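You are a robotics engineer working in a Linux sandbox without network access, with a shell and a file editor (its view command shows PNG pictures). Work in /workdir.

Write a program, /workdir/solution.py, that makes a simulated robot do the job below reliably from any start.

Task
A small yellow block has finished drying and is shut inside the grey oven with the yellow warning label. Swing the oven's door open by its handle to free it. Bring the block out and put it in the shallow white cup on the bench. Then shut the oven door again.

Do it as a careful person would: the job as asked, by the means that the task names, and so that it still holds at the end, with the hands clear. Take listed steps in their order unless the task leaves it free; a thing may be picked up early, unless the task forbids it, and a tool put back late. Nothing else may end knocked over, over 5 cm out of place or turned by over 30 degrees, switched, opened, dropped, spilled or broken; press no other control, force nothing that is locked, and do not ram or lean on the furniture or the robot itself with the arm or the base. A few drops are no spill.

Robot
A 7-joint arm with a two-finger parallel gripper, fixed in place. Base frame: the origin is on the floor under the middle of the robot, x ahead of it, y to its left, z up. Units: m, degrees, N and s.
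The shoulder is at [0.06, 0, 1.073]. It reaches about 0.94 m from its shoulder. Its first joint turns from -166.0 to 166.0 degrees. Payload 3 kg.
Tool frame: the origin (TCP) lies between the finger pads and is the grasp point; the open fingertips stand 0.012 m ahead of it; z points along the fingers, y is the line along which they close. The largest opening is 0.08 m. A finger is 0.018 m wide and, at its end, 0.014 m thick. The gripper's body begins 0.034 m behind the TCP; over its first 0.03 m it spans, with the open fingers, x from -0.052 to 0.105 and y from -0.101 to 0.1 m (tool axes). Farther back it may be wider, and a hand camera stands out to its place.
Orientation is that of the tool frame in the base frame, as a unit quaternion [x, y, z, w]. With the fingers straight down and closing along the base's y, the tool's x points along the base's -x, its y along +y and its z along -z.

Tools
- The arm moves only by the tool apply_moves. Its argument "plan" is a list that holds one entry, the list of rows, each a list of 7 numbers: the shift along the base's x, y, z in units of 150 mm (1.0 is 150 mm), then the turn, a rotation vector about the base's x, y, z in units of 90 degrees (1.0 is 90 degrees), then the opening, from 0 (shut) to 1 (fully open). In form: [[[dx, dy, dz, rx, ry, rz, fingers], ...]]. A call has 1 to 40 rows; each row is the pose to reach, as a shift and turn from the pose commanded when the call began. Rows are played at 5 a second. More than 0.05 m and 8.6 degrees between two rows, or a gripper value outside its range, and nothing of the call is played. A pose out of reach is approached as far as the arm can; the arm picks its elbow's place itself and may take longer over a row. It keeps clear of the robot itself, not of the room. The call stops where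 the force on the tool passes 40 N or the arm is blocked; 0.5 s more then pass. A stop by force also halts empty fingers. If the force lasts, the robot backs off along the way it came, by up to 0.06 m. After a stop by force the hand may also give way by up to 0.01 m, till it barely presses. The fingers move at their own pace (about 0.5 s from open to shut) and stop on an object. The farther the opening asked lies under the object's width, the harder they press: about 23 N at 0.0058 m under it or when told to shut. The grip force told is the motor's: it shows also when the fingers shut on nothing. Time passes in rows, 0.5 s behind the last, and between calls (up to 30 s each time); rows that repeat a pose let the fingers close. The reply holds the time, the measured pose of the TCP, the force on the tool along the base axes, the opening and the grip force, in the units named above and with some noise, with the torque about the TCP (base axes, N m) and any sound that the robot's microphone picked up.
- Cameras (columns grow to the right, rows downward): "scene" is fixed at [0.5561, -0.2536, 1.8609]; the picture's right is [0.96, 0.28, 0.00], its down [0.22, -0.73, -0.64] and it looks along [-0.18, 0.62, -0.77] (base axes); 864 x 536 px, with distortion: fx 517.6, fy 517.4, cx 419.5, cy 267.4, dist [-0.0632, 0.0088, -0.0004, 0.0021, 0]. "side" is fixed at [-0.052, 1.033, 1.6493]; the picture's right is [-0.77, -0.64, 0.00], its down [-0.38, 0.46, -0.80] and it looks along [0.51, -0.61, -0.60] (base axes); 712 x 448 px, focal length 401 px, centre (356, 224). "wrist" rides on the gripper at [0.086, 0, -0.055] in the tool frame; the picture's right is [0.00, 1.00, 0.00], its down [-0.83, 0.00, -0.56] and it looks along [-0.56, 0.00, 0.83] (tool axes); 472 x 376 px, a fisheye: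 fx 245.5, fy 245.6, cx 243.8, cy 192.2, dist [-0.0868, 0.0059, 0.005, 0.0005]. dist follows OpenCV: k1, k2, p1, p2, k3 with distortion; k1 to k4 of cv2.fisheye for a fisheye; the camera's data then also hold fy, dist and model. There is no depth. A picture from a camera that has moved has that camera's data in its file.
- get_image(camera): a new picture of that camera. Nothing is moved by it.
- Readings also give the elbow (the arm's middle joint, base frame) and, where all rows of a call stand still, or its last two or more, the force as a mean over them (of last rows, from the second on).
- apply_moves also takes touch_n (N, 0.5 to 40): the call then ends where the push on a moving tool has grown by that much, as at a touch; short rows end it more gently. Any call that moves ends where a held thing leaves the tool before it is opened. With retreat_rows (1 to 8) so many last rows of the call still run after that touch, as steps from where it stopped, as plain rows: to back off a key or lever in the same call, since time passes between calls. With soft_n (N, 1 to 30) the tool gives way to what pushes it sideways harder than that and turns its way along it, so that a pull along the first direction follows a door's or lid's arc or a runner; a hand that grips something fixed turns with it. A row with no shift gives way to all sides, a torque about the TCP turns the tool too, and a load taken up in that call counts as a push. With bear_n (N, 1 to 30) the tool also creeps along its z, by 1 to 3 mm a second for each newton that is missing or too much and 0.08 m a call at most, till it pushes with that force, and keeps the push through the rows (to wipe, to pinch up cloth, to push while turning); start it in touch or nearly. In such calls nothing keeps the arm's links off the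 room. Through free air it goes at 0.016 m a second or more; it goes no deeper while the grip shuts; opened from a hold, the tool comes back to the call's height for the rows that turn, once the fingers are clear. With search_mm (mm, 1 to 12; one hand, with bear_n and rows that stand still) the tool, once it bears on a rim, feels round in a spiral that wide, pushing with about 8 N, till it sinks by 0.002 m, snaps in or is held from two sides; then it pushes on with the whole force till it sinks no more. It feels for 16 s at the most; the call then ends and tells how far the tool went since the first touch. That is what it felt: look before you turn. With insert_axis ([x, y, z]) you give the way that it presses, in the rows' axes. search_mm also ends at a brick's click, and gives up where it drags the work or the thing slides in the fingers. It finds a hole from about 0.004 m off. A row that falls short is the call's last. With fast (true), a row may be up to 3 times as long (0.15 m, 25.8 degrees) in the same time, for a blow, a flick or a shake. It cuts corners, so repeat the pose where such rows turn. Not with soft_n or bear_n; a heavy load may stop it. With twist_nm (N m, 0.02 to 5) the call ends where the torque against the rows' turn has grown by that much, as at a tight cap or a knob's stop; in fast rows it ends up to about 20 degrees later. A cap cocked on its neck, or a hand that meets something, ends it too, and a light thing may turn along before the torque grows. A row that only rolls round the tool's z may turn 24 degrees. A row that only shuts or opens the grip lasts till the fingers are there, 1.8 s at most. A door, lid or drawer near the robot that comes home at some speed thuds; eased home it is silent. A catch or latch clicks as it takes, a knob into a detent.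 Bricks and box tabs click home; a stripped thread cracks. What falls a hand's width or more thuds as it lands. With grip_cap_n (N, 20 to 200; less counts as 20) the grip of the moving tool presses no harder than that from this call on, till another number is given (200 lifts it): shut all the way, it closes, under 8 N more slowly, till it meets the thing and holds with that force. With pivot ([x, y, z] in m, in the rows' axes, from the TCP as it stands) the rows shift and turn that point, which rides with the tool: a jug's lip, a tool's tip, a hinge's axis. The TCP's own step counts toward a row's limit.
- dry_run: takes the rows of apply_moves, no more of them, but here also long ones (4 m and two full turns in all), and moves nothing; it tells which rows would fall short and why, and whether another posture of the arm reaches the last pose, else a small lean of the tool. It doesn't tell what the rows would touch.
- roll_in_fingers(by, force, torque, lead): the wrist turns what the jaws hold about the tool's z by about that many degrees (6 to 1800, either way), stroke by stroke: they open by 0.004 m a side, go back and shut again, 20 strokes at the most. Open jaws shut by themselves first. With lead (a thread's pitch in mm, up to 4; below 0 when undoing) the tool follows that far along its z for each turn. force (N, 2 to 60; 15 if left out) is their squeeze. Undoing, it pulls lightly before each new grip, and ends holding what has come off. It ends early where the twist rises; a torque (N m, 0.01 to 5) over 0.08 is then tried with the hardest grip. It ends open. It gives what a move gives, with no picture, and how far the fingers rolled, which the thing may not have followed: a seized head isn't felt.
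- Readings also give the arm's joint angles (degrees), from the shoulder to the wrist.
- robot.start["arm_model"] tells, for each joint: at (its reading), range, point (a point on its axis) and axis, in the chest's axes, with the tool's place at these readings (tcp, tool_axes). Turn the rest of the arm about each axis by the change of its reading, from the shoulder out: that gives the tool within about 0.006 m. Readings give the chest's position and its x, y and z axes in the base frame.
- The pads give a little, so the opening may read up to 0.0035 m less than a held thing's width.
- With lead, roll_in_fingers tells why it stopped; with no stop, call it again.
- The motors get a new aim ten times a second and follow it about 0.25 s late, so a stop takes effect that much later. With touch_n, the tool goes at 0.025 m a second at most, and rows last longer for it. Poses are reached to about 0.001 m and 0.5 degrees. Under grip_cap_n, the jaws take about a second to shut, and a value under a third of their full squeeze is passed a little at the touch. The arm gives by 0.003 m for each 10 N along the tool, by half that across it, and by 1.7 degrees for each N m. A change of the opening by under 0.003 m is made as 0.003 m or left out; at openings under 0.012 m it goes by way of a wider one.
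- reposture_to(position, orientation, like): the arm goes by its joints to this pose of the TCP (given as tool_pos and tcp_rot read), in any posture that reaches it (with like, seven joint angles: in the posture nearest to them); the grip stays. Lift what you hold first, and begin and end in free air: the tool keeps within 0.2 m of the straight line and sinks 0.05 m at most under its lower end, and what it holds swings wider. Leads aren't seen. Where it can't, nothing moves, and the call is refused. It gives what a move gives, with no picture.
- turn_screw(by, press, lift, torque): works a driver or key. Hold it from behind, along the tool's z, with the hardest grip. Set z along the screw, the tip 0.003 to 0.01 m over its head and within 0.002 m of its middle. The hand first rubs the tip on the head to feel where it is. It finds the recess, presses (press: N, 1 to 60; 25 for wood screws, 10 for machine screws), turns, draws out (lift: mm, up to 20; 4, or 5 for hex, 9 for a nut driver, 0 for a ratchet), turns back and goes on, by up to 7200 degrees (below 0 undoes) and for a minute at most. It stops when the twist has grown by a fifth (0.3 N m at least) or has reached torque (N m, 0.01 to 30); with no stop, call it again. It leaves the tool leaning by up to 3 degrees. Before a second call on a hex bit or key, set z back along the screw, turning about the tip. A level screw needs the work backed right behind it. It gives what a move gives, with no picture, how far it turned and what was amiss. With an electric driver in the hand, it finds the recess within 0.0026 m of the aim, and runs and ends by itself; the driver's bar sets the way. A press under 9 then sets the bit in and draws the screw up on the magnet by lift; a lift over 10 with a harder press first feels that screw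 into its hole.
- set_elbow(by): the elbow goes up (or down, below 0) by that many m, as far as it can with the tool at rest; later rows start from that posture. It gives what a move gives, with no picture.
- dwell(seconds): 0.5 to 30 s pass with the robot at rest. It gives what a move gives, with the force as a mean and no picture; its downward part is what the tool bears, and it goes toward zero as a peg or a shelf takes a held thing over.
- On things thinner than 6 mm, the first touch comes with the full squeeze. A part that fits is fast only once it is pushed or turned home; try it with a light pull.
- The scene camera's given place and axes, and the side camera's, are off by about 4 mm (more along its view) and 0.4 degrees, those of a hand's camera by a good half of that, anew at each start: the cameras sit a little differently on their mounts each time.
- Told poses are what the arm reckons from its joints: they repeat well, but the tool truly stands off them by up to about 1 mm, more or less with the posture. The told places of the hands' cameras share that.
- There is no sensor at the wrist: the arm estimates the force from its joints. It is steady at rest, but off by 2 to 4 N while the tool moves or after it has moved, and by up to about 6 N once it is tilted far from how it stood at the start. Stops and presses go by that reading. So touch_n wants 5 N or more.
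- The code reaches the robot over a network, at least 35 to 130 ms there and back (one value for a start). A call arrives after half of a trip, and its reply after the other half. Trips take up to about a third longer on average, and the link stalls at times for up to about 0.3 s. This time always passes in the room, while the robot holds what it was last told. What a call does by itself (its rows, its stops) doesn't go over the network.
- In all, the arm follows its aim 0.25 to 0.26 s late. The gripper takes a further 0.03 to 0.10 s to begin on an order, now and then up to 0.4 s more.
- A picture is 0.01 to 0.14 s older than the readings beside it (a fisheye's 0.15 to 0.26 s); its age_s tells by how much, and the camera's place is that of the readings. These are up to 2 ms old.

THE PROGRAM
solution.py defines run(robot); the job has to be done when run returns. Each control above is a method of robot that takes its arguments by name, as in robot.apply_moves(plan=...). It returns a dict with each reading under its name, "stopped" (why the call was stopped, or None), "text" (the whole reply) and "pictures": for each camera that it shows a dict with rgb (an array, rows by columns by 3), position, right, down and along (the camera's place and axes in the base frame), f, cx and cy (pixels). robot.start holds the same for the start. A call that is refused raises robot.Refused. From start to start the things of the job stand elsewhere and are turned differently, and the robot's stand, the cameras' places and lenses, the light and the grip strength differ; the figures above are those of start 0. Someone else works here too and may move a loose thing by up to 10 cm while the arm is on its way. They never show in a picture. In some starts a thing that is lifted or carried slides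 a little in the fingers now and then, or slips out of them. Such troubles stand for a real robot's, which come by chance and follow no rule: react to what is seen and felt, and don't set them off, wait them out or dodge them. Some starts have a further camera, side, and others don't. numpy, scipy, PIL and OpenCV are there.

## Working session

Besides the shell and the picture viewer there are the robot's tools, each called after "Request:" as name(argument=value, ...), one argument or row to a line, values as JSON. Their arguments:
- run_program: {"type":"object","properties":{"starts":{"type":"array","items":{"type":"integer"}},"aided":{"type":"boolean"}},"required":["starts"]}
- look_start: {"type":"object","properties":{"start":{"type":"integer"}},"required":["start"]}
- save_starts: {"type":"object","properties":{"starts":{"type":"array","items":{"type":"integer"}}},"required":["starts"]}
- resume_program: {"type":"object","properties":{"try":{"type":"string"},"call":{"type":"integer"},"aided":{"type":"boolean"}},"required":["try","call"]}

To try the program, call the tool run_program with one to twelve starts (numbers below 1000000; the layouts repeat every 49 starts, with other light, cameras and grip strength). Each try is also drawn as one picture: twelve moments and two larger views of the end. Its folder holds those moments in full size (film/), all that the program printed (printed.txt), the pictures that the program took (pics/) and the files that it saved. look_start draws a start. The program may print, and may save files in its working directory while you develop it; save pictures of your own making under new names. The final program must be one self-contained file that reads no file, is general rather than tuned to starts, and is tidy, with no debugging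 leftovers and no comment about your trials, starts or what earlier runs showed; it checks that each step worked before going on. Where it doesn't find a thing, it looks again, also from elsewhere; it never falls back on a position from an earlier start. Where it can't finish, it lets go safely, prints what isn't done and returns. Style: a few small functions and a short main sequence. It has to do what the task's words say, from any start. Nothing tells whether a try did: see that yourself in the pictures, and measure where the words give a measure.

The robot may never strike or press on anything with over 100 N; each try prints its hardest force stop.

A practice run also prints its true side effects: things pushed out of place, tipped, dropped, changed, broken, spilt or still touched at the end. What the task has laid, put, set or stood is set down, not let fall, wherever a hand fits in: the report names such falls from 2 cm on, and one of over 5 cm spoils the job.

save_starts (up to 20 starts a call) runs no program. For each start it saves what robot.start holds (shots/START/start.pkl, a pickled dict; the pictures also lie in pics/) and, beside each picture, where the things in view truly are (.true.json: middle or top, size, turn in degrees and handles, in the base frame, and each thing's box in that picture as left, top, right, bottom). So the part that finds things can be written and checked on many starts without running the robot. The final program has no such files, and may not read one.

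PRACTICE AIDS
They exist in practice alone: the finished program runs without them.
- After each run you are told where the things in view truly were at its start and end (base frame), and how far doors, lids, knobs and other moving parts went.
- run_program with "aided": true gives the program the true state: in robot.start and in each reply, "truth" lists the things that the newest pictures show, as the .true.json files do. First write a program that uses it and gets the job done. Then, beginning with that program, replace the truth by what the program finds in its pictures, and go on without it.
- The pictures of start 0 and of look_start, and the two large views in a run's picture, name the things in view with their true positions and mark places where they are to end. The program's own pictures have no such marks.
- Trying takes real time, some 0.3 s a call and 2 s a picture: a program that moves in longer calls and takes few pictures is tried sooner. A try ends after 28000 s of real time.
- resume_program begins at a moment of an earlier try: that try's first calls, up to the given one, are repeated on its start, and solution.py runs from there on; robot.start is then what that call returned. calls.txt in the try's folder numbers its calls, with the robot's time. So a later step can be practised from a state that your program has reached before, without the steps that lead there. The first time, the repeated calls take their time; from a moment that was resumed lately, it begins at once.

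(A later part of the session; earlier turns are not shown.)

View /workdir/dev/t.png

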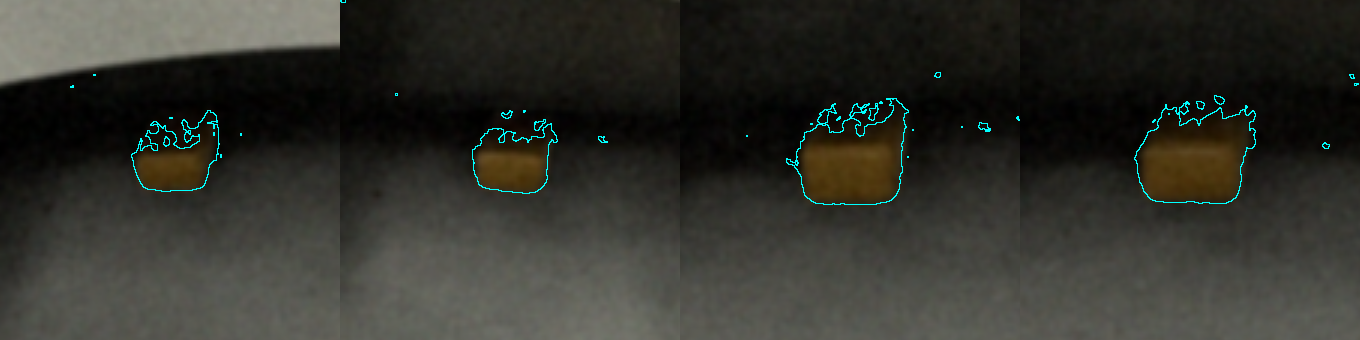

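```bash
cd /workdir; ls; ls dev; wc -l src/*.py; cat src/a_model.py
```

```text
dev
pics
runs
shots
solution.py
src
start0
a0.txt
a1.txt
blocks.pkl
c1.py
c10.py
c11.py
c12.py
c13.py
c14.py
c15.py
c16.py
c17.py
c18.py
c19.py
c2.py
c20.py
c21.py
c22.py
c3.py
c4.py
c5.py
c6.py
c7.py
c8.py
c9.py
calls.py
chk.py
data.pkl
dev.pkl
dev.py
dev2.py
ds.py
e1.py
e10.py
e11.py
e12.py
e13.py
e2.py
e3.py
e4.py
e5.py
e6.py
e7.py
e8.py
e9.py
ed.py
f1.py
f2.py
geo.py
idn.py
idn2.py
kin.py
labelp.pkl
lib.py
lib0.py
m0.png
m1.png
m2.png
m3.png
mont.py
o1.py
o10.py
o2.py
o3.py
o4.py
o5.py
o6.py
o7.py
o8.py
o9.py
ov.py
pl.py
r.png
r1.py
r2.py
r3.py
r4.py
r5.py
rect.py
s0.png
sm.sh
spy.py
spy2.py
src_021
src_old
survey.pkl
t.png
tab.py
tile.py
tr.sh
w0.png
x1.py
x2.py
x3.py
  302 src/a_model.py
  215 src/b_plan.py
  235 src/c_see.py
  126 src/d_arm.py
  340 src/e_job.py
 1218 total
"""Open the drying oven, put its yellow block into the white cup and shut the oven again.

The oven is found by its yellow label. Everything else is reckoned in the oven's frame: the origin
lies on the floor under the door's hinge, x points into the oven, y toward the handle and z up.
Each move is first tried on a model of the arm and the bench, and each step is checked afterwards.
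Units are m, degrees and N.
"""
import itertools
from collections import namedtuple

import cv2
import numpy as np
from scipy.optimize import least_squares
from scipy.spatial.transform import Rotation

# ---------------------------------------------------------------- sizes of the things

BENCH_Z, SHELF_Z, OVEN_FLOOR_Z, BENCH_EDGE_X = 0.80, 1.02, 0.93, -0.276
LABEL_MIDDLE, LABEL_HALF = np.array([0.0, 0.159, 1.150]), np.array([0.0, 0.055, 0.025])
RED_PARTS = np.array([[0.016, 0.212, 0.865], [0.010, 0.361, 0.865]])  # display and switch
HANDLE_X, HANDLE_Y, HANDLE_WIDTH = -0.036, 0.380, 0.012
CUP_RADIUS, CUP_RIM_Z, CUP_FLOOR_Z = 0.0485, 0.845, 0.804
BLOCK_SIZES = [(0.050, 0.035, 0.025), (0.050, 0.025, 0.035), (0.035, 0.025, 0.050)]  # as it may lie
BLOCK_BEVEL = 0.0035
CARD_SIDE, CARD_THICKNESS = 0.13, 0.004  # the cardboard samples that lie on the bench

# Obstacles: lowest corner, highest corner and the radius by which the box is grown.
BENCH = [
    ((BENCH_EDGE_X, -3, 0), (3, 3, BENCH_Z), 0),        # bench
    ((-3, -3, 0), (3, 3, 0.62), 0),                     # all that is much lower
    ((0.016, 0.002, 0.8), (0.41, 0.028, 1.231), 0),     # oven: hinge wall
    ((0.016, 0.396, 0.8), (0.41, 0.422, 1.231), 0),     # handle wall
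    ((0.016, 0.002, 1.206), (0.41, 0.422, 1.231), 0),   # roof
    ((0.016, 0.002, 0.8), (0.41, 0.422, OVEN_FLOOR_Z), 0),
    ((0.023, 0.002, 1.0), (0.41, 0.422, SHELF_Z), 0),
    ((0.008, 0.35, 0.85), (0.016, 0.372, 0.88), 0.008),  # power switch
    ((-0.115, 0.65, 0.8), (0.22, 0.85, 0.88), 0.005),   # balance and its glass case
    ((-0.02, 0.645, 0.8), (0.22, 0.855, 1.12), 0.005),
    ((-0.04, -0.7, 0.8), (0.5, -0.21, 1.35), 0),        # tester
    ((-0.08, 1.2, 0.8), (0.5, 2.0, 1.25), 0),           # parcel scale
    ((0.18, -3, 1.231), (3, 3, 3), 0),                  # chimney and wall shelf
    ((-3, -3, 0), (-1.35, 3, 3), 0),                    # far side of the aisle
]
DOOR = [
    ((0.001, 0.0, 0.915), (0.015, 0.422, 1.231), 0),
    ((HANDLE_X, HANDLE_Y, 1.08), (0, HANDLE_Y, 1.20), HANDLE_WIDTH / 2),
]
# The robot's stand, its mast and the mast's head, reckoned from the shoulder.
STAND = ([((0, 0, -0.6), (0, 0, -0.56), 0.25), ((-0.22, 0.16, -0.4), (-0.22, 0.16, 0.42), 0.035)]
         + [((-0.195, y, 0.467), (-0.195, y, 0.467), 0.068) for y in (0.11, 0.16, 0.21)])

# ---------------------------------------------------------------- the arm's model

# For each joint: offset along x, offset along z, twist, and sign and zero of its reading.
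JOINTS = [(0, 0, 0, 1, 0), (0, 0, -90, 1, 0), (0, 0.316, 90, 1, 0), (0.0825, 0, 90, -1, 0),
          (-0.0825, 0.384, -90, 1, 0), (0, 0, 90, -1, 180), (0.088, 0, 90, 1, 45)]
JOINT_SIGNS = np.array([joint[3] for joint in JOINTS])
JOINT_RANGE = np.array([(-164, 164), (-99, 99), (-164, 164), (28, 172), (-164, 164), (-33, 160),
                        (-209, 119)], float).T
SHOULDER = (0.06, 0, 0)  # from the chest
WRIST_TO_TCP, FULL_OPENING, TOOL = 0.207, 0.08, 7
CAMERA_PLACE, CAMERA_PITCH = np.array([0.086, 0, -0.055]), 34.0
FINGERS_DOWN = np.diag([-1.0, 1.0, -1.0])

# Balls that cover the robot: x, y, z and radius in mm, in the frame of their link.
LINK_BALLS = {
    0: [(0, 0, -160, 62), (0, 0, -95, 60), (0, -30, -30, 60), (0, -75, 0, 57)],
    1: [(0, 0, 30, 60), (0, 0, 75, 57), (0, -60, 40, 57), (0, -120, 10, 58), (0, -170, 0, 58)],
    2: [(0, 0, -100, 60), (20, 10, -55, 57), (55, 40, -25, 55), (82, 60, 0, 53)],
    3: [(0, 0, 0, 55), (0, 0, 60, 53), (-40, 35, 35, 55), (-75, 70, 5, 57), (-82, 110, 0, 57)],
    4: [(0, 0, -230, 57), (0, 30, -190, 52), (0, 65, -150, 38), (0, 80, -110, 36),
        (0, 88, -65, 38), (0, 85, -5, 50), (0, 40, 0, 50)],
    5: [(0, 0, 0, 50), (45, 0, 0, 47), (88, 45, 0, 48), (88, 5, 0, 48)],
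}
HAND_BALLS = (
    [(0, 0, z, 46) for z in (-180, -155, -132)] + [(x, -68, -130, 24) for x in (-15, 15)]
    + [(0, 75, -118, 14), (0, 0, -105, 33), (60, 0, -83, 12)] + [(90, y, -66, 19) for y in (-9, 9)]
    + [(0, y, z, 25) for y in (-77, -46, -15, 15, 46, 77) for z in (-88, -60)]
    + [(x, y, -43, 9) for x in (-10, 10) for y in (-93, -70, -48, -24, 0, 24, 48, 70, 93)]
    + [(x, y, z, 9) for x in (-11, 11) for y in (-94, 93) for z in (-58, -72, -86, -100)]
    + [(-48, y, -51, 5) for y in (-12, 12)] + [(-36, 0, -66, 19)])
FINGER_BALLS = [(x, y, z, 3) for x in (-7, 7)  # y counts from the pad's face
                for y, z in ((3, 10), (12, 10), (12, -3), (17.5, -14), (23.5, -25))]


Balls = namedtuple("Balls", "link place radius side room")
Block = namedtuple("Block", "middle yaw size floor")
Held = namedtuple("Held", "grip corners size")  # the pose that took the block; its corners in the tool
FORBIDDEN = 100.0  # the least cost of what cannot be done


def cover(load=()):
    """The robot's balls and the points of a held load, each with the room that it wants."""
    rows = [(link, *ball, 0, 10) for link, balls in LINK_BALLS.items() for ball in balls]
    rows += [(TOOL, *ball, 0, 5) for ball in HAND_BALLS]
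    rows += [(TOOL, x, side * y, z, r, side, 2) for side in (-1, 1) for x, y, z, r in FINGER_BALLS]
    rows += [(TOOL, *(1000 * point), 0, 0, 2) for point in load]
    link, x, y, z, radius, side, room = np.array(rows).T
    return Balls(link.astype(int), np.c_[x, y, z] / 1000, radius / 1000, side, room / 1000)


# A path is an array of poses with these columns; DOOR_ANGLE and GAP say how the door and the
# fingers stand at that pose.
X, Y, Z, YAW, TILT, ROLL, DOOR_ANGLE, GAP = range(8)


class Trouble(Exception):
    """A step has not worked."""


def turn(axis, degrees):
    """Rotation matrices about X, Y or Z."""
    angle = np.radians(degrees)
    i, j = (axis + 1) % 3, (axis + 2) % 3
    matrix = np.zeros(np.shape(angle) + (3, 3))
    matrix[..., axis, axis] = 1
    matrix[..., i, i] = matrix[..., j, j] = np.cos(angle)
    matrix[..., j, i], matrix[..., i, j] = np.sin(angle), -np.sin(angle)
    return matrix


def turned(matrix, vector):
    return (matrix @ np.asarray(vector, float)[..., None])[..., 0]


def columns(*values):
    return np.stack(np.broadcast_arrays(*values), -1).astype(float)


def pose_at(place, yaw, tilt, roll, door, gap):
    return columns(*np.moveaxis(place, -1, 0), yaw, tilt, roll, door, gap)


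def tool_axes(pose):
    """The fingers point down, roll about themselves, tilt toward +x and turn about the vertical."""
    return (turn(Z, pose[..., YAW]) @ turn(Y, -pose[..., TILT]) @ FINGERS_DOWN
            @ turn(Z, pose[..., ROLL]))


def shifted(pose, shift):
    moved = pose.copy()
    moved[..., :3] += shift
    return moved


def backed_off(pose, distance):
    return shifted(pose, -distance * tool_axes(pose)[..., Z])


def through(corners, steps):
    """Straight legs through the corners, each with its number of steps."""
    legs = [corners[0][..., None, :]]
    for start, end, count in zip(corners, corners[1:], steps):
        share = np.arange(1, count + 1)[:, None] / count
        legs.append(start[..., None, :] + share * (end - start)[..., None, :])
    return np.concatenate(legs, -2)


def box_distance(points, low, high, radius):
    """Distance of points (x, y and z first) from a grown box, below zero inside it."""
    over = [np.maximum(np.float32(a) - p, p - np.float32(b)) for p, a, b in zip(points, low, high)]
    outside = np.sqrt(sum(np.maximum(o, 0) ** 2 for o in over))
    return outside + np.minimum(np.maximum(np.maximum(over[0], over[1]), over[2]), 0) - radius


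def bench_room(points):
    """How far points on the bench lie from its edge and from all that is fixed to it."""
    x, y = points[..., X], points[..., Y]
    return np.min([x - BENCH_EDGE_X] + [box_distance((x, y, BENCH_Z + 0.03 + 0 * x), *box)
                                        for box in BENCH[2:]], axis=0)


class Model:
    """Where the robot, the door, the cup and the block stand in the oven's frame."""

    def __init__(self, shoulder):
        self.shoulder = shoulder
        self.oven = np.zeros(3)  # x and y of the hinge, and the oven's yaw, in the base frame
        self.bench_boxes, self.door_boxes = [], []
        self.door = 0.0
        self.cup = self.block = None
        self.balls = cover()

    def loaded(self):
        return (self.balls.radius == 0).any()

    def from_base(self, point):
        return (point - np.r_[self.oven[:2], 0]) @ turn(Z, self.oven[2])

    def to_base(self, pose):
        """Place and axes of the tool in the base frame."""
        heading = turn(Z, self.oven[2])
        return turned(heading, pose[..., :3]) + np.r_[self.oven[:2], 0], heading @ tool_axes(pose)

    def frames(self, joints):
        """Origins and axes of the seven links and of the tool."""
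        place, axes = self.from_base(self.shoulder), turn(Z, -self.oven[2])
        places, all_axes = [], []
        for angle, (a, d, twist, sign, zero) in zip(np.moveaxis(joints, -1, 0), JOINTS):
            axes = axes @ turn(X, twist) @ turn(Z, 0 * angle)
            place = place + a * axes[..., X] + d * axes[..., Z]
            axes = axes @ turn(Z, sign * angle + zero)
            places.append(place)
            all_axes.append(axes)
        places.append(place + WRIST_TO_TCP * axes[..., Z])
        all_axes.append(axes @ turn(Z, 135))
        return np.stack(places, -2), np.stack(all_axes, -3)

    def reach(self, joints, pose, rounds):
        """Move the joints to the pose by the least motion, as the arm's own control does."""
        goal = tool_axes(pose)
        for _ in range(rounds):
            places, axes = self.frames(joints)
            hinges = axes[:, :TOOL, :, Z] * JOINT_SIGNS[:, None]
            effect = np.concatenate(
                [np.cross(hinges, places[:, TOOL:] - places[:, :TOOL]), 0.3 * hinges], -1)
            error = np.c_[pose[:, :3] - places[:, TOOL],
                          0.15 * np.cross(axes[:, TOOL], goal, axis=1).sum(-1)]
            damped = effect.swapaxes(1, 2) @ effect + 1e-5 * np.eye(6)
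            step = np.degrees(effect @ np.linalg.solve(damped, error[..., None]))[..., 0]
            step /= np.maximum(1, np.abs(step).max(1, keepdims=True) / 30)
            joints = np.clip(joints + step, *JOINT_RANGE)
        return joints

    def follow(self, joints, paths):
        """The joints at each pose of each path."""
        track = [joints]
        for pose in paths.swapaxes(0, 1)[1:]:
            track.append(self.reach(track[-1], pose, 3))
        return np.stack(track, 1)

    def ball_places(self, track, gap):
        places, axes = self.frames(track)
        points = np.empty((3,) + track.shape[:-1] + self.balls.link.shape, np.float32)
        for link in set(self.balls.link):
            part = self.balls.link == link
            spots = axes[..., link, :, :] @ self.balls.place[part].T + places[..., link, :, None]
            if link == TOOL:
                spots += axes[..., TOOL, :, Y, None] * (np.asarray(gap)[..., None, None] / 2
                                                        * self.balls.side[part])
            points[..., part] = np.moveaxis(spots, -2, 0)
        return points

    def room(self, points, door):
        """The distance of points (x, y and z first) from the door and from all that is fixed."""
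        x, y, z = points
        stand = [(self.from_base(self.shoulder + low), self.from_base(self.shoulder + high), radius)
                 for low, high, radius in STAND]
        angle = np.radians(door, dtype=np.float32)[..., None]
        on_door = (x * np.cos(angle) + y * np.sin(angle), y * np.cos(angle) - x * np.sin(angle), z)
        free = np.ones_like(x)
        for where, boxes in ((points, self.bench_boxes + stand), (on_door, self.door_boxes)):
            for box in boxes:
                np.minimum(free, box_distance(where, *box), out=free)
        return free

    def clearance(self, points, door):
        """The free room round each ball, with the balls at these points."""
        x, y, z = points
        free = self.room(points, door)
        if self.cup is not None:
            off_wall = np.hypot(x - self.cup[X], y - self.cup[Y]) - CUP_RADIUS
            free = np.minimum(free, np.hypot(off_wall, np.maximum(z - CUP_RIM_Z + 0.003, 0)) - 0.003)
        if self.block is not None:
            body = (self.balls.side == 0) & (self.balls.radius > 0)
            local = np.moveaxis(points[..., body], 0, -1) - self.block.middle
            local = np.moveaxis(local @ turn(Z, self.block.yaw), -1, 0)
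            free[..., body] = np.minimum(
                free[..., body], box_distance(local, -self.block.size / 2, self.block.size / 2, 0))
        far = (self.balls.link >= 5) & (self.balls.side == 0)
        for ball in np.flatnonzero(self.balls.link <= 2):
            apart = np.sqrt(((points[..., far] - points[..., ball, None]) ** 2).sum(0))
            free[..., far] = np.minimum(free[..., far], apart - self.balls.radius[ball] - 0.02)
        return free - self.balls.radius

    def risk(self, track, door, gap):
        """A cost for each track, which is FORBIDDEN or more if the track cannot be driven."""
        free = self.clearance(self.ball_places(track, gap), door)
        room = free.min(-2) / self.balls.room - 0.5
        to_stops = np.minimum(track - JOINT_RANGE[0], JOINT_RANGE[1] - track).min(-2) / 6 - 1
        margins = np.concatenate([room, to_stops], -1)
        fault = np.maximum(-margins, 0).max(-1)
        near = np.exp(-np.maximum(margins, 0))
        cramped_start = (np.clip(0.03 - free[:, 0].min(-1), 0, 0.03) / 0.01) ** 2
        return near.max(-1) + 0.3 * near.sum(-1) + cramped_start + (fault > 0) * (FORBIDDEN + 10 * fault)

    def path_cost(self, joints, paths):
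        track = self.follow(joints, paths)
        places, axes = self.frames(track)
        miss = (np.abs(places[..., TOOL, :] - paths[..., :3]).max((1, 2))
                + 0.1 * np.abs(axes[..., TOOL, :, :] - tool_axes(paths)).max((1, 2, 3)))
        jerks = np.abs(np.diff(track, axis=1, prepend=track[:, :1])).max(2)
        cost = ((jerks / 25) ** 4).sum(1) + (miss > 0.002) * (10 * FORBIDDEN + 1000 * miss)
        reached = miss <= 0.002
        cost[reached] += self.risk(track[reached], paths[reached, :, DOOR_ANGLE],
                                   paths[reached, :, GAP])
        return cost

    def can_follow(self, joints, path):
        return self.path_cost(self.reach(joints[None], path[:1], 4), path[None])[0] < FORBIDDEN
```

```bash
cd /workdir; cat src/b_plan.py
```

```text
# ---------------------------------------------------------------- planning

CARD_SKEW = 12.0
RANDOM = np.random.default_rng(0)
USUAL_POSTURES = np.array([(-60, -60, -70, 50, -150, -10, -190), (60, 50, 70, 150, 150, 130, 100)])

# A task has free numbers within bounds; draw(numbers) gives paths and what is disliked about them.
Task = namedtuple("Task", "name bounds draw")
Plan = namedtuple("Plan", "path joints numbers cost")


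def evolve(judge, people, spread, rounds, brood=160):
    """Breed rows toward the least cost; judge(rows) gives the rows, put right, and their costs."""
    people, costs = judge(people)
    for share in np.geomspace(0.25, 0.02, rounds):
        best = np.argsort(costs)[:max(4, int(100 * share))]
        parents = people[RANDOM.choice(best, brood)]
        changed = RANDOM.random(parents.shape) < 0.6
        young, young_costs = judge(parents + share * spread * changed * RANDOM.normal(size=parents.shape))
        people, costs = np.r_[people[best], young], np.r_[costs[best], young_costs]
    return people[costs.argmin()], costs.min()


def plan(model, task, joints, rounds=16, tries=3):
    """The best path for a task and the posture to begin it in, or None if there is none."""
    low, high = np.array(task.bounds, float).T

    def judge(rows):
        numbers = np.clip(rows[:, 7:], low, high)
        paths, dislike = task.draw(*numbers.T)
        starts = model.reach(rows[:, :7], paths[:, 0], 12)
        detour = np.linalg.norm(starts - joints, axis=1) / 400
        leaning_back = (np.minimum(starts[:, 1] + 35, 0) / 30) ** 2
        return np.c_[starts, numbers], model.path_cost(starts, paths) + dislike + detour + leaning_back

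    for _ in range(tries):
        numbers = RANDOM.uniform(low, high, (1200, len(low)))
        postures = RANDOM.uniform(*USUAL_POSTURES, (len(numbers), 7))
        reach_out = model.to_base(task.draw(*numbers.T)[0][:, 0])[0] - model.shoulder
        postures[:, 0] += np.degrees(np.arctan2(reach_out[:, Y], reach_out[:, X]))
        postures[::4] = joints
        best, cost = evolve(judge, np.c_[postures, numbers], np.r_[[120] * 7, high - low], rounds)
        if cost < FORBIDDEN:
            return Plan(task.draw(*best[7:, None])[0][0], best[:7], best[7:], cost)
    return None


def plan_transfer(model, start, end, gap):
    """Postures that lead from one posture to another, clear of everything."""
    end_points = model.ball_places(np.array([start, end]), gap)
    end_room = model.clearance(end_points, model.door)

    def judge(rows, count=12):
        rows = np.clip(rows, *np.tile(JOINT_RANGE, 2))
        ends = [np.broadcast_to(q, rows[:, :7].shape) for q in (start, end)]
        track = through([ends[0], rows[:, :7], rows[:, 7:], ends[1]], [count] * 3)
        points = model.ball_places(track, gap)
        room = model.clearance(points, model.door)
        from_ends = np.linalg.norm(points[..., None, :] - end_points[:, None, None], axis=0)
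        wanted = np.minimum((end_room - 0.003 + 0.12 * from_ends).min(2), 0.02)
        fault = np.maximum(wanted - room, 0).max((1, 2))
        near = np.exp((0.02 - np.maximum(room, 0).min(2)) / 0.015).mean(1)
        length = np.sqrt(36 * (np.diff(track, axis=1) ** 2).sum((1, 2))) / 200
        tip = points[..., -1]
        stride = np.linalg.norm(np.diff(tip, axis=2), axis=0).max(1)
        over_floor = model.loaded() * np.maximum(BENCH_EDGE_X + 0.12 - points[X, ..., -8:].mean(2), 0).mean(1) / 0.03
        cost = 3 * near + length + (stride / 0.06) ** 4 + over_floor
        return rows, cost + (fault > (0.005 if count > 12 else 0)) * FORBIDDEN * (1 + 10 * fault)

    straight = np.r_[(2 * start + end) / 3, (start + 2 * end) / 3]
    for spread in (25, 45, 70, 25, 45, 70, 90):
        rows = straight + RANDOM.normal(size=(400, 14)) * RANDOM.uniform(0, spread, (400, 1))
        rows[0] = straight
        best, cost = evolve(judge, rows, np.full(14, 3 * spread), 10, brood=100)
        if max(cost, judge(best[None], count=240)[1][0]) < FORBIDDEN:
            return [start, best[:7], best[7:], end]
    raise Trouble("there is no clear way for the arm")


def look_task(model, target, distances, headings, slopes):
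    """Aim the wrist camera at a target, from within ranges of distance, heading and downward slope."""
    def draw(flip, distance, heading, slope, pitch, aside):
        sight = turned(turn(Z, heading) @ turn(Y, slope), [1, 0, 0])
        upright = flip > 0
        pose = pose_at(target - distance[:, None] * sight, heading + aside,
                       90 - slope + np.where(upright, pitch, -pitch), 180 * upright, model.door, FULL_OPENING)
        pose = shifted(pose, -turned(tool_axes(pose), CAMERA_PLACE))
        dislike = (2 * (distance - distances[0]) / np.ptp(distances) + (aside / 40) ** 2
                   + ((pitch - CAMERA_PITCH) / 50) ** 2
                   + sum(((v - np.mean(r)) / np.ptp(r)) ** 2 for v, r in ((heading, headings), (slope, slopes))))
        line = target - np.linspace(0.05, distance, 16).T[..., None] * sight[:, None]
        hidden = np.maximum(0.02 - model.room(np.moveaxis(line, -1, 0), model.door).min(1), 0)
        return pose[:, None], dislike + (hidden > 0) * (FORBIDDEN + 1000 * hidden)
    pitches = (8, 16) if model.loaded() else (8, 40)
    return Task("a place to look from", [(-1, 1), distances, headings, slopes, pitches, (-20, 20)], draw)


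def door_task(start, ends):
    """Take the handle with the door at start, swing it to an angle within ends, and back off."""
    def draw(end, height, *attitude):
        share = np.linspace(0, 1, 17)
        blend = np.array([(1 - share) ** 2, 2 * share * (1 - share), share ** 2])
        tilt, askew = np.array(attitude[:3]).T @ blend, np.array(attitude[3:]).T @ blend
        angle = start + (end - start)[:, None] * share
        bar = turned(turn(Z, angle), columns(HANDLE_X, HANDLE_Y, height[:, None]))
        arc = pose_at(bar, angle + askew, tilt, 0, angle, 0.04)
        paths = np.concatenate([backed_off(arc[:, :1], 0.07), backed_off(arc[:, :1], 0.03), arc,
                                backed_off(arc[:, -1:], 0.03), backed_off(arc[:, -1:], 0.07)], 1)
        twisting = np.ptp(tilt, axis=1) ** 2 + np.ptp(askew, axis=1) ** 2
        return paths, (max(ends) - end) / 25 + twisting / 60 ** 2 + ((askew / 45) ** 2).mean(1)
    return Task("swing the door", [ends, (1.11, 1.178)] + [(15, 80)] * 3 + [(-55, 55)] * 3, draw)


def pick_task(model, block):
    """Come from outside, stand ready, straddle the block, lift it a little and go out again."""
    def draw(side, askew, tilt, roll, rise, swerve, height):
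        side = np.round(side)
        yaw = block.yaw + 90 * side + askew
        grip = pose_at(block.middle + columns(0, 0, block.size[Z] / 2 - height), yaw, tilt, 180 * np.round(roll),
                       model.door, np.minimum(block_width(block, yaw) + 0.034, FULL_OPENING))
        outside = shifted(grip, turned(turn(Z, yaw) @ turn(Y, rise), [-0.055, 0, 0]))
        away = shifted(outside, turned(turn(Z, yaw + swerve) @ turn(Y, rise), [-0.055, 0, 0]))
        paths = through([away, outside, grip, shifted(grip, [0, 0, 0.01]), outside, away], [2, 2, 1, 2, 2])
        return paths, (1.5 * (side % 2) + (askew / 10) ** 2 + (tilt / 40) ** 2 + (90 - rise) / 90
                       + (swerve / 60) ** 2 + ((height - 0.006) / 0.006) ** 2)
    bounds = [(-2.5, 2.5), (-20, 20), (0, 60), (-0.49, 1.49), (8, 90), (-50, 50), (0.002, 0.012)]
    return Task("take the block", bounds, draw)


def block_width(block, yaw):
    """The block's width between fingers that are turned to about that yaw."""
    return np.where(np.round((yaw - block.yaw) / 90) % 2, block.size[X], block.size[Y])


def put_task(model, held, places, floor):
    """Lower the held block till it is just over a floor, within ranges of x and y."""
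    def draw(x, y, yaw, lean):
        pose = pose_at(np.zeros(3), yaw, held.grip[TILT] + lean, held.grip[ROLL], model.door, held.grip[GAP])
        points = held.corners @ tool_axes(pose).swapaxes(1, 2)
        spot = columns(x, y, floor + 0.003)
        pose = shifted(pose, spot - np.c_[points.mean(1)[:, :2], points[..., Z].min(1)])
        dislike = (lean / 8) ** 2
        if floor == BENCH_Z:
            room = np.minimum(bench_room(spot), np.hypot(*(spot - model.cup).T[:2]) - CUP_RADIUS)
            dislike = dislike + (np.maximum(0.14 - room, 0) / 0.04) ** 2
        return through([shifted(pose, [0, 0, 0.1]), pose], [5]), dislike
    return Task("set the block down", [*places, (-180, 180), (-15, 15)], draw)


def fingertip(pose):
    """From the TCP to the lowest point of the fingertips; of a level edge, to its middle."""
    axes = tool_axes(pose)
    sides = np.sign(np.round(-axes[..., Z, :2], 9))
    return turned(axes, columns(0.009 * sides[..., X], (pose[..., GAP] / 2 + 0.014) * sides[..., Y], 0.012))


def card_tip(pose):
    """From the TCP to the far, lower corner of the card in the fingers."""
    return turned(tool_axes(pose), held_card(CARD_SIDE, 0))


def held_card(ahead, up):
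    """A point of the card, which is pinched askew near one corner, in the tool's frame."""
    return turned(turn(Y, CARD_SKEW), columns(up - 0.011, 0, ahead - 0.005))


CARD_OUTLINE = [held_card(*point) for point in itertools.product(np.linspace(0, CARD_SIDE, 5), repeat=2)
                if {0, CARD_SIDE} & set(point)]


def stroke_task(model, block, tip, tilts, gaps):
    """Bring a tip over the block, lower it onto the block and draw it toward the oven's mouth."""
    way = np.array([0.065, np.clip(block.middle[Y], 0.17, 0.25), block.middle[Z]]) - block.middle
    way[X] = min(way[X], 0)

    def draw(yaw, tilt, roll, gap, along, across, share):
        roll = 180 + roll + np.copysign(5, roll)  # a corner takes the block along; a level edge slips
        pose = pose_at(np.zeros(3), yaw, tilt, roll, model.door, gap)
        offset = turned(turn(Z, block.yaw), columns(along, across, 0) * block.size + [0, 0, block.size[Z] / 2])
        press = shifted(pose, block.middle + offset - tip(pose))
        end = shifted(press, share[:, None] * way)
        over_press, over_end = shifted(press, [0, 0, 0.006]), shifted(end, [0, 0, 0.006])
        outside = shifted(over_end, columns(-0.03 - over_end[:, X] - tip(pose)[:, X], 0, 0))
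        dislike = (3 * (1 - share) + (np.minimum(offset[:, X] - 0.003, 0) / 0.009) ** 2
                   + (along / 0.35) ** 2 + (across / 0.3) ** 2)
        return through([outside, over_end, over_press, press, end], [3, 3, 1, 3]), dislike
    bounds = [(-45, 45), tilts, (-25, 25), gaps, (-0.3, 0.3), (-0.25, 0.25), (0.3, 1)]
    return Task("draw the block forward", bounds, draw)


def slide_task(model, card, goal):
    """Feel for the top of a card, go behind it and push it along x with the fingertips."""
    forward = np.sign(goal - card[X])
    behind = card[X] - forward * (placed(CARD, [0, 0, card[2]])[:, X].max() + 0.015)
    ahead = goal - forward * CARD_SIDE / 2
    spots = columns([card[X]] * 3 + [behind] * 2 + [ahead] * 2, card[Y],
                    BENCH_Z + CARD_THICKNESS + np.array([0.07, 0.004, 0.01, 0.01, 0, 0, 0.07]))

    def draw(tilt, roll):
        pose = pose_at(np.zeros(3), 90 + 90 * forward, tilt, 180 * np.round(roll), model.door, 0.06)
        return np.stack([shifted(pose, spot - fingertip(pose)) for spot in spots], 1), (tilt / 30) ** 2
    return Task("slide the card", [(3, 25), (-0.49, 1.49)], draw)


def pinch_task(model, card):
    """Pinch a card that stands out over the bench's edge, with the hand level, and lift it."""
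    def draw(side):
        side = np.where(side > 0, 1, -1)
        pose = pose_at(np.zeros(3), card[2] - side * CARD_SKEW, 90, 90 * side, model.door, 0.03)
        middle = np.r_[card[:2], BENCH_Z + CARD_THICKNESS / 2]
        pose = shifted(pose, middle - turned(tool_axes(pose), held_card(CARD_SIDE / 2, CARD_SIDE / 2)))
        return through([backed_off(pose, 0.06), pose, shifted(pose, [0, 0, 0.06])], [2, 1]), 0.0 * side
    return Task("take the card", [(-1, 1)], draw)
```

```bash
cd /workdir; cat src/c_see.py
```

```text
# ---------------------------------------------------------------- seeing

LABEL_COLOUR, BLOCK_COLOUR = (34, 65, 0.52), (28, 60, 0.50)  # least and most hue, least saturation
CARD_COLOUR, BENCH_COLOUR = (20, 42, 0.44), np.array([1.11, 1.0, 0.82])
COMPASS = turn(Z, np.arange(0, 360, 15))[:, :2, X].T
SIGNS = np.array(list(itertools.product((-1, 1), repeat=3)))
LABEL = LABEL_MIDDLE + SIGNS[:4] * LABEL_HALF
CARD = SIGNS[::2] * [CARD_SIDE / 2, CARD_SIDE / 2, 0] + [0, 0, BENCH_Z + CARD_THICKNESS]


def unit(vectors):
    return vectors / np.linalg.norm(vectors, axis=-1, keepdims=True)


def placed(points, frame):
    """Points of a frame, given by its x, y and yaw, in the frame in which that one stands."""
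    return points @ turn(Z, frame[2]).T + np.r_[frame[:2], 0]


class View:
    """A picture, with its camera's place and axes reckoned in the given frame."""

    def __init__(self, picture, frame, tint=1.0):
        heading = turn(Z, frame[2])
        self.rgb = np.asarray(picture["rgb"], np.float32) * np.float32(tint)
        self.eye = (picture["position"] - np.r_[frame[:2], 0]) @ heading
        self.axes = np.array([picture["right"], picture["down"], picture["along"]]) @ heading
        self.focal = np.array([picture["f"], picture.get("fy", picture["f"])])
        self.centre = np.array([picture["cx"], picture["cy"]])
        self.fisheye = picture.get("model") == "fisheye"
        self.lens = np.array(picture.get("dist", np.zeros(5)), float)

    def bent(self, flat):
        """What the lens makes of the points of a pinhole picture."""
        k, (x, y) = self.lens, np.moveaxis(flat, -1, 0)
        square = x * x + y * y + 1e-12
        if self.fisheye:
            angle = np.arctan(np.sqrt(square))
            return flat * (angle * np.polyval([*k[::-1], 1], angle ** 2) / np.sqrt(square))[..., None]
        return (flat * np.polyval([k[4], k[1], k[0], 1], square)[..., None] + columns(
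            2 * k[2] * x * y + k[3] * (square + 2 * x * x), k[2] * (square + 2 * y * y) + 2 * k[3] * x * y))

    def sample(self, image, points):
        """The image's values at a grid of points, and zero where they are out of sight."""
        local = (points - self.eye) @ self.axes.T
        pixels = self.bent(local[..., :2] / np.maximum(local[..., 2:], 1e-6)) * self.focal + self.centre
        pixels[unit(local)[..., 2] < 0.5] = -9
        return cv2.remap(image, pixels.astype(np.float32), None, cv2.INTER_LINEAR)

    def rays(self, pixels):
        bent = (pixels - self.centre) / self.focal
        flat = bent
        for _ in range(40):
            flat = flat + bent - self.bent(flat)
        return unit(np.c_[flat, np.ones(len(flat))] @ self.axes)

    def patches(self, colour):
        """The patches of a colour."""
        fine = cv2.resize(cv2.GaussianBlur(self.rgb, (0, 0), 0.7), None, fx=3, fy=3)
        hue, saturation, value = cv2.split(cv2.cvtColor(fine, cv2.COLOR_RGB2HSV))
        mask = (hue > colour[0]) & (hue < colour[1]) & (saturation > colour[2]) & (value > 8)
        mask = cv2.morphologyEx(mask.astype(np.uint8), cv2.MORPH_OPEN, np.ones((5, 5)))
        outlines = cv2.findContours(mask, cv2.RETR_EXTERNAL, cv2.CHAIN_APPROX_NONE)[0]
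        return [Patch(self, self.rays((outline[::2, 0] - 1) / 3)) for outline in outlines
                if cv2.contourArea(outline) > 400]


class Patch:
    """A patch of colour, known by the rays to its outline."""

    def __init__(self, view, rays):
        self.view, self.sight = view, unit(rays.mean(0))
        self.across = np.linalg.svd(self.sight[None])[2][1:]
        self.outline = self.flat(rays)
        self.extent = (self.outline @ COMPASS).max(0)
        self.radius = self.extent.max()
        self.tolerance = 0.7 + 0.04 * self.radius  # in pixels

    def flat(self, offsets):
        """Pixels in a picture that is taken straight toward the patch."""
        return self.view.focal[0] * offsets @ self.across.T / np.maximum(offsets @ self.sight, 1e-3)[:, None]

    def place(self, height):
        """Where the patch lies, if it lies at that height."""
        return self.view.eye + self.sight * max((height - self.view.eye[Z]) / self.sight[Z], 0)

    def overhang(self, corners):
        """By how many pixels a body with these corners stands out over the patch on each side."""
        return (self.flat(corners - self.view.eye) @ COMPASS).max(0) - self.extent

    def misfit(self, corners):
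        """By how many pixels each point of the outline lies outside a body with these corners."""
        seen = self.flat(corners - self.view.eye)
        hull = seen[cv2.convexHull(seen.astype(np.float32), returnPoints=False)[:, 0]]
        outward = unit(np.roll(hull, -1, 0) - hull) @ [[0, -1], [1, 0]]
        return (self.outline @ outward.T - (hull * outward).sum(1)).max(1)


def fit(patches, corners, frame):
    """The x, y and yaw near frame at which a body best fills the patches, and the misfit left."""
    def misfits(numbers):
        body, halo = placed(corners, numbers), numbers[3]
        return np.concatenate([np.r_[patch.misfit(body) - halo, patch.overhang(body) + halo] for patch in patches]
                              + [[halo - 1] * 4])
    found = least_squares(misfits, [*frame, 1], x_scale=[0.001, 0.001, 1, 1], loss="soft_l1", f_scale=0.5, max_nfev=25)
    return found.x[:3], np.abs(found.fun).mean() / np.mean([patch.tolerance for patch in patches])


def match(patch, corners, yaws):
    """Fit a body to a patch, beginning with the best of these yaws. A good misfit is below 1."""
    middle = corners.mean(0)
    frames = [np.r_[(patch.place(middle[Z]) - turn(Z, yaw) @ middle)[:2], yaw] for yaw in yaws]
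    errors = [np.abs(patch.overhang(placed(corners, frame))).mean() for frame in frames]
    if min(errors) > 5 * patch.tolerance:
        return frames[0], np.inf
    return fit([patch], corners, frames[np.argmin(errors)])


def block_at(place, yaw, size, floor):
    return Block(np.r_[place[:2], floor + size[Z] / 2], yaw, np.array(size), floor)


def block_corners(size, floor):
    """The corners of the block, with its rounded edges taken as bevels."""
    halves = np.array(size) / 2 - BLOCK_BEVEL * (1 - np.eye(3))
    return (SIGNS[:, None] * halves).reshape(-1, 3) + [0, 0, floor + size[Z] / 2]


def bench_tint(view, spot):
    """The gains that would give the bench near a spot its own colour in this picture."""
    strip = columns(*np.meshgrid(np.linspace(-0.25, -0.05, 20), spot[Y] + np.linspace(-0.2, 0.2, 40)), BENCH_Z)
    colours = view.sample(view.rgb, strip).reshape(-1, 3)
    colours = colours[colours[:, 1] > 30]
    return BENCH_COLOUR / np.median(colours / colours[:, 1:2], axis=0) if len(colours) > 50 else 1.0


def spot_oven(views):
    """The oven's frame, from a yellow label that has the red display and switch below it."""
    around = columns(0, *np.mgrid[-0.02:0.021:0.005, -0.02:0.021:0.005]).reshape(-1, 3)
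    found = []
    for view in views:
        redness = (view.rgb[..., 0] - view.rgb[..., 1:].max(2)) / (view.rgb[..., 0] + 10)
        for patch in view.patches(LABEL_COLOUR):
            x, y, _ = patch.place(LABEL_MIDDLE[Z])
            if 0.3 < np.hypot(x, y) < 1.4:
                frame, misfit = match(patch, LABEL, np.degrees(np.arctan2(y, x)) + np.arange(-60, 61, 10))
                red = view.sample(redness, placed(RED_PARTS[:, None] + around, frame)).max(1)
                if misfit < 0.6 and red.min() > 0.5:
                    found.append((misfit - red.min(), frame))
    return min(found, key=lambda find: find[0])[1] if found else None


def spot_door(view):
    """The door's angle and the patch of its label, or None."""
    angles = np.arange(-6, 115, 0.2)
    found = []
    for patch in view.patches(LABEL_COLOUR):
        errors = [np.abs(patch.overhang(placed(LABEL, [0, 0, angle]))).mean() for angle in angles]
        if min(errors) < 0.5 * patch.radius and patch.radius > 20:
            found.append((min(errors), angles[np.argmin(errors)], patch))
    return min(found, key=lambda find: find[0])[1:] if found else None


def roundness(view, grid, pitch):
    """For each point of a level grid, how well the picture's edges round it follow the cup's rim."""
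    shade = view.sample(np.log(view.rgb.mean(2) + 10), grid)
    seen = cv2.erode((shade > 3).astype(np.uint8), np.ones((5, 5)))
    shade = cv2.GaussianBlur(shade, (0, 0), 0.002 / pitch)
    slope = (cv2.Sobel(shade, -1, 1, 0) + 1j * cv2.Sobel(shade, -1, 0, 1)) * seen / (8 * pitch)
    edges = slope ** 2 / (np.abs(slope) ** 2 + 15 ** 2)
    span = pitch * np.arange(-int(0.056 / pitch), int(0.056 / pitch) + 1)
    offset = span + 1j * span[:, None]
    band = np.exp(-((np.abs(offset) - CUP_RADIUS) / 0.002) ** 2)
    ring = band / band.sum() * np.exp(2j * np.angle(offset))
    return sum(cv2.filter2D(part(edges).astype(np.float32), -1, part(ring), borderType=cv2.BORDER_CONSTANT)
               for part in (np.real, np.imag))


def spot_cup(view, middle, reach):
    """The middle of the cup's rim, if it is seen on the bench within reach of a place."""
    pitch, least = (0.001, 0.46) if reach < 0.2 else (0.002, 0.58)
    span = np.arange(-reach - 0.06, reach + 0.06, pitch)
    grid = columns(*np.meshgrid(middle[X] + span[np.abs(span) < 0.4], middle[Y] + span), CUP_RIM_Z)
    score = roundness(view, grid, pitch) * (bench_room(grid) > 0.025)
    return grid.reshape(-1, 3)[score.argmax()] if score.max() > least else None


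def yellow_in_cup(view, cup):
    """The area of bright yellow that is seen inside the cup."""
    x, y = np.mgrid[-0.05:0.05:0.001, -0.05:0.05:0.001]
    colours = view.sample(view.rgb, cup + columns(x, y, -0.015))
    hue, saturation, value = cv2.split(cv2.cvtColor(colours, cv2.COLOR_RGB2HSV))
    yellow = (hue > BLOCK_COLOUR[0]) & (hue < BLOCK_COLOUR[1]) & (saturation > BLOCK_COLOUR[2])
    return 1e-6 * np.sum(yellow & (value > 0.3 * value.max()) & (np.hypot(x, y) < CUP_RADIUS - 0.007))


def floor_under(patch, cup):
    """The height of the shelf or the bench, if a patch lies on one of them."""
    x, y, _ = patch.place(SHELF_Z + 0.0125)
    if 0.01 < x < 0.42 and 0.02 < y < 0.41 and patch.view.eye[X] < x:
        return SHELF_Z
    place = patch.place(BENCH_Z + 0.0125)
    return BENCH_Z if bench_room(place) > -0.01 and np.hypot(*(place - cup)[:2]) > CUP_RADIUS else None


def spot_block(view, cup, near):
    """The block; of several patches that fit it, the one nearest to a place is preferred."""
    if 0.0007 < yellow_in_cup(view, cup) < 0.003:
        return block_at(cup, 0.0, BLOCK_SIZES[0], CUP_FLOOR_Z)
    found = []
    for patch in view.patches(BLOCK_COLOUR):
        floor = floor_under(patch, cup)
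        for rank, size in enumerate(BLOCK_SIZES if floor else []):
            frame, misfit = match(patch, block_corners(size, floor), range(0, 180, 10))
            if misfit < 1:
                doubt = misfit + 0.2 * (rank > 0) + 3 * np.hypot(*(frame[:2] - near[:2]))
                found.append((doubt, block_at(frame, frame[2], size, floor)))
    return min(found, key=lambda find: find[0])[1] if found else None


def shows_block(view, block):
    """Whether a view shows the block within a centimetre of where it is thought to lie."""
    corners = placed(block_corners(block.size, block.floor), [*block.middle[:2], block.yaw])
    centimetre = 0.01 * view.focal[0] / np.linalg.norm(block.middle - view.eye)
    return any(np.abs(patch.overhang(corners)).max() < centimetre for patch in view.patches(BLOCK_COLOUR))


def spot_card(view, near):
    """The x, y and yaw of the cardboard sample nearest to a place."""
    found = [match(patch, CARD, range(-45, 45, 10)) for patch in view.patches(CARD_COLOUR)]
    cards = [np.r_[x, y, (yaw + 45) % 90 - 45] for (x, y, yaw), misfit in found
             if misfit < 1 and np.hypot(x - near[X], y - near[Y]) < 0.15]
    return min(cards, key=lambda card: np.hypot(*(card[:2] - near[:2])), default=None)
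```

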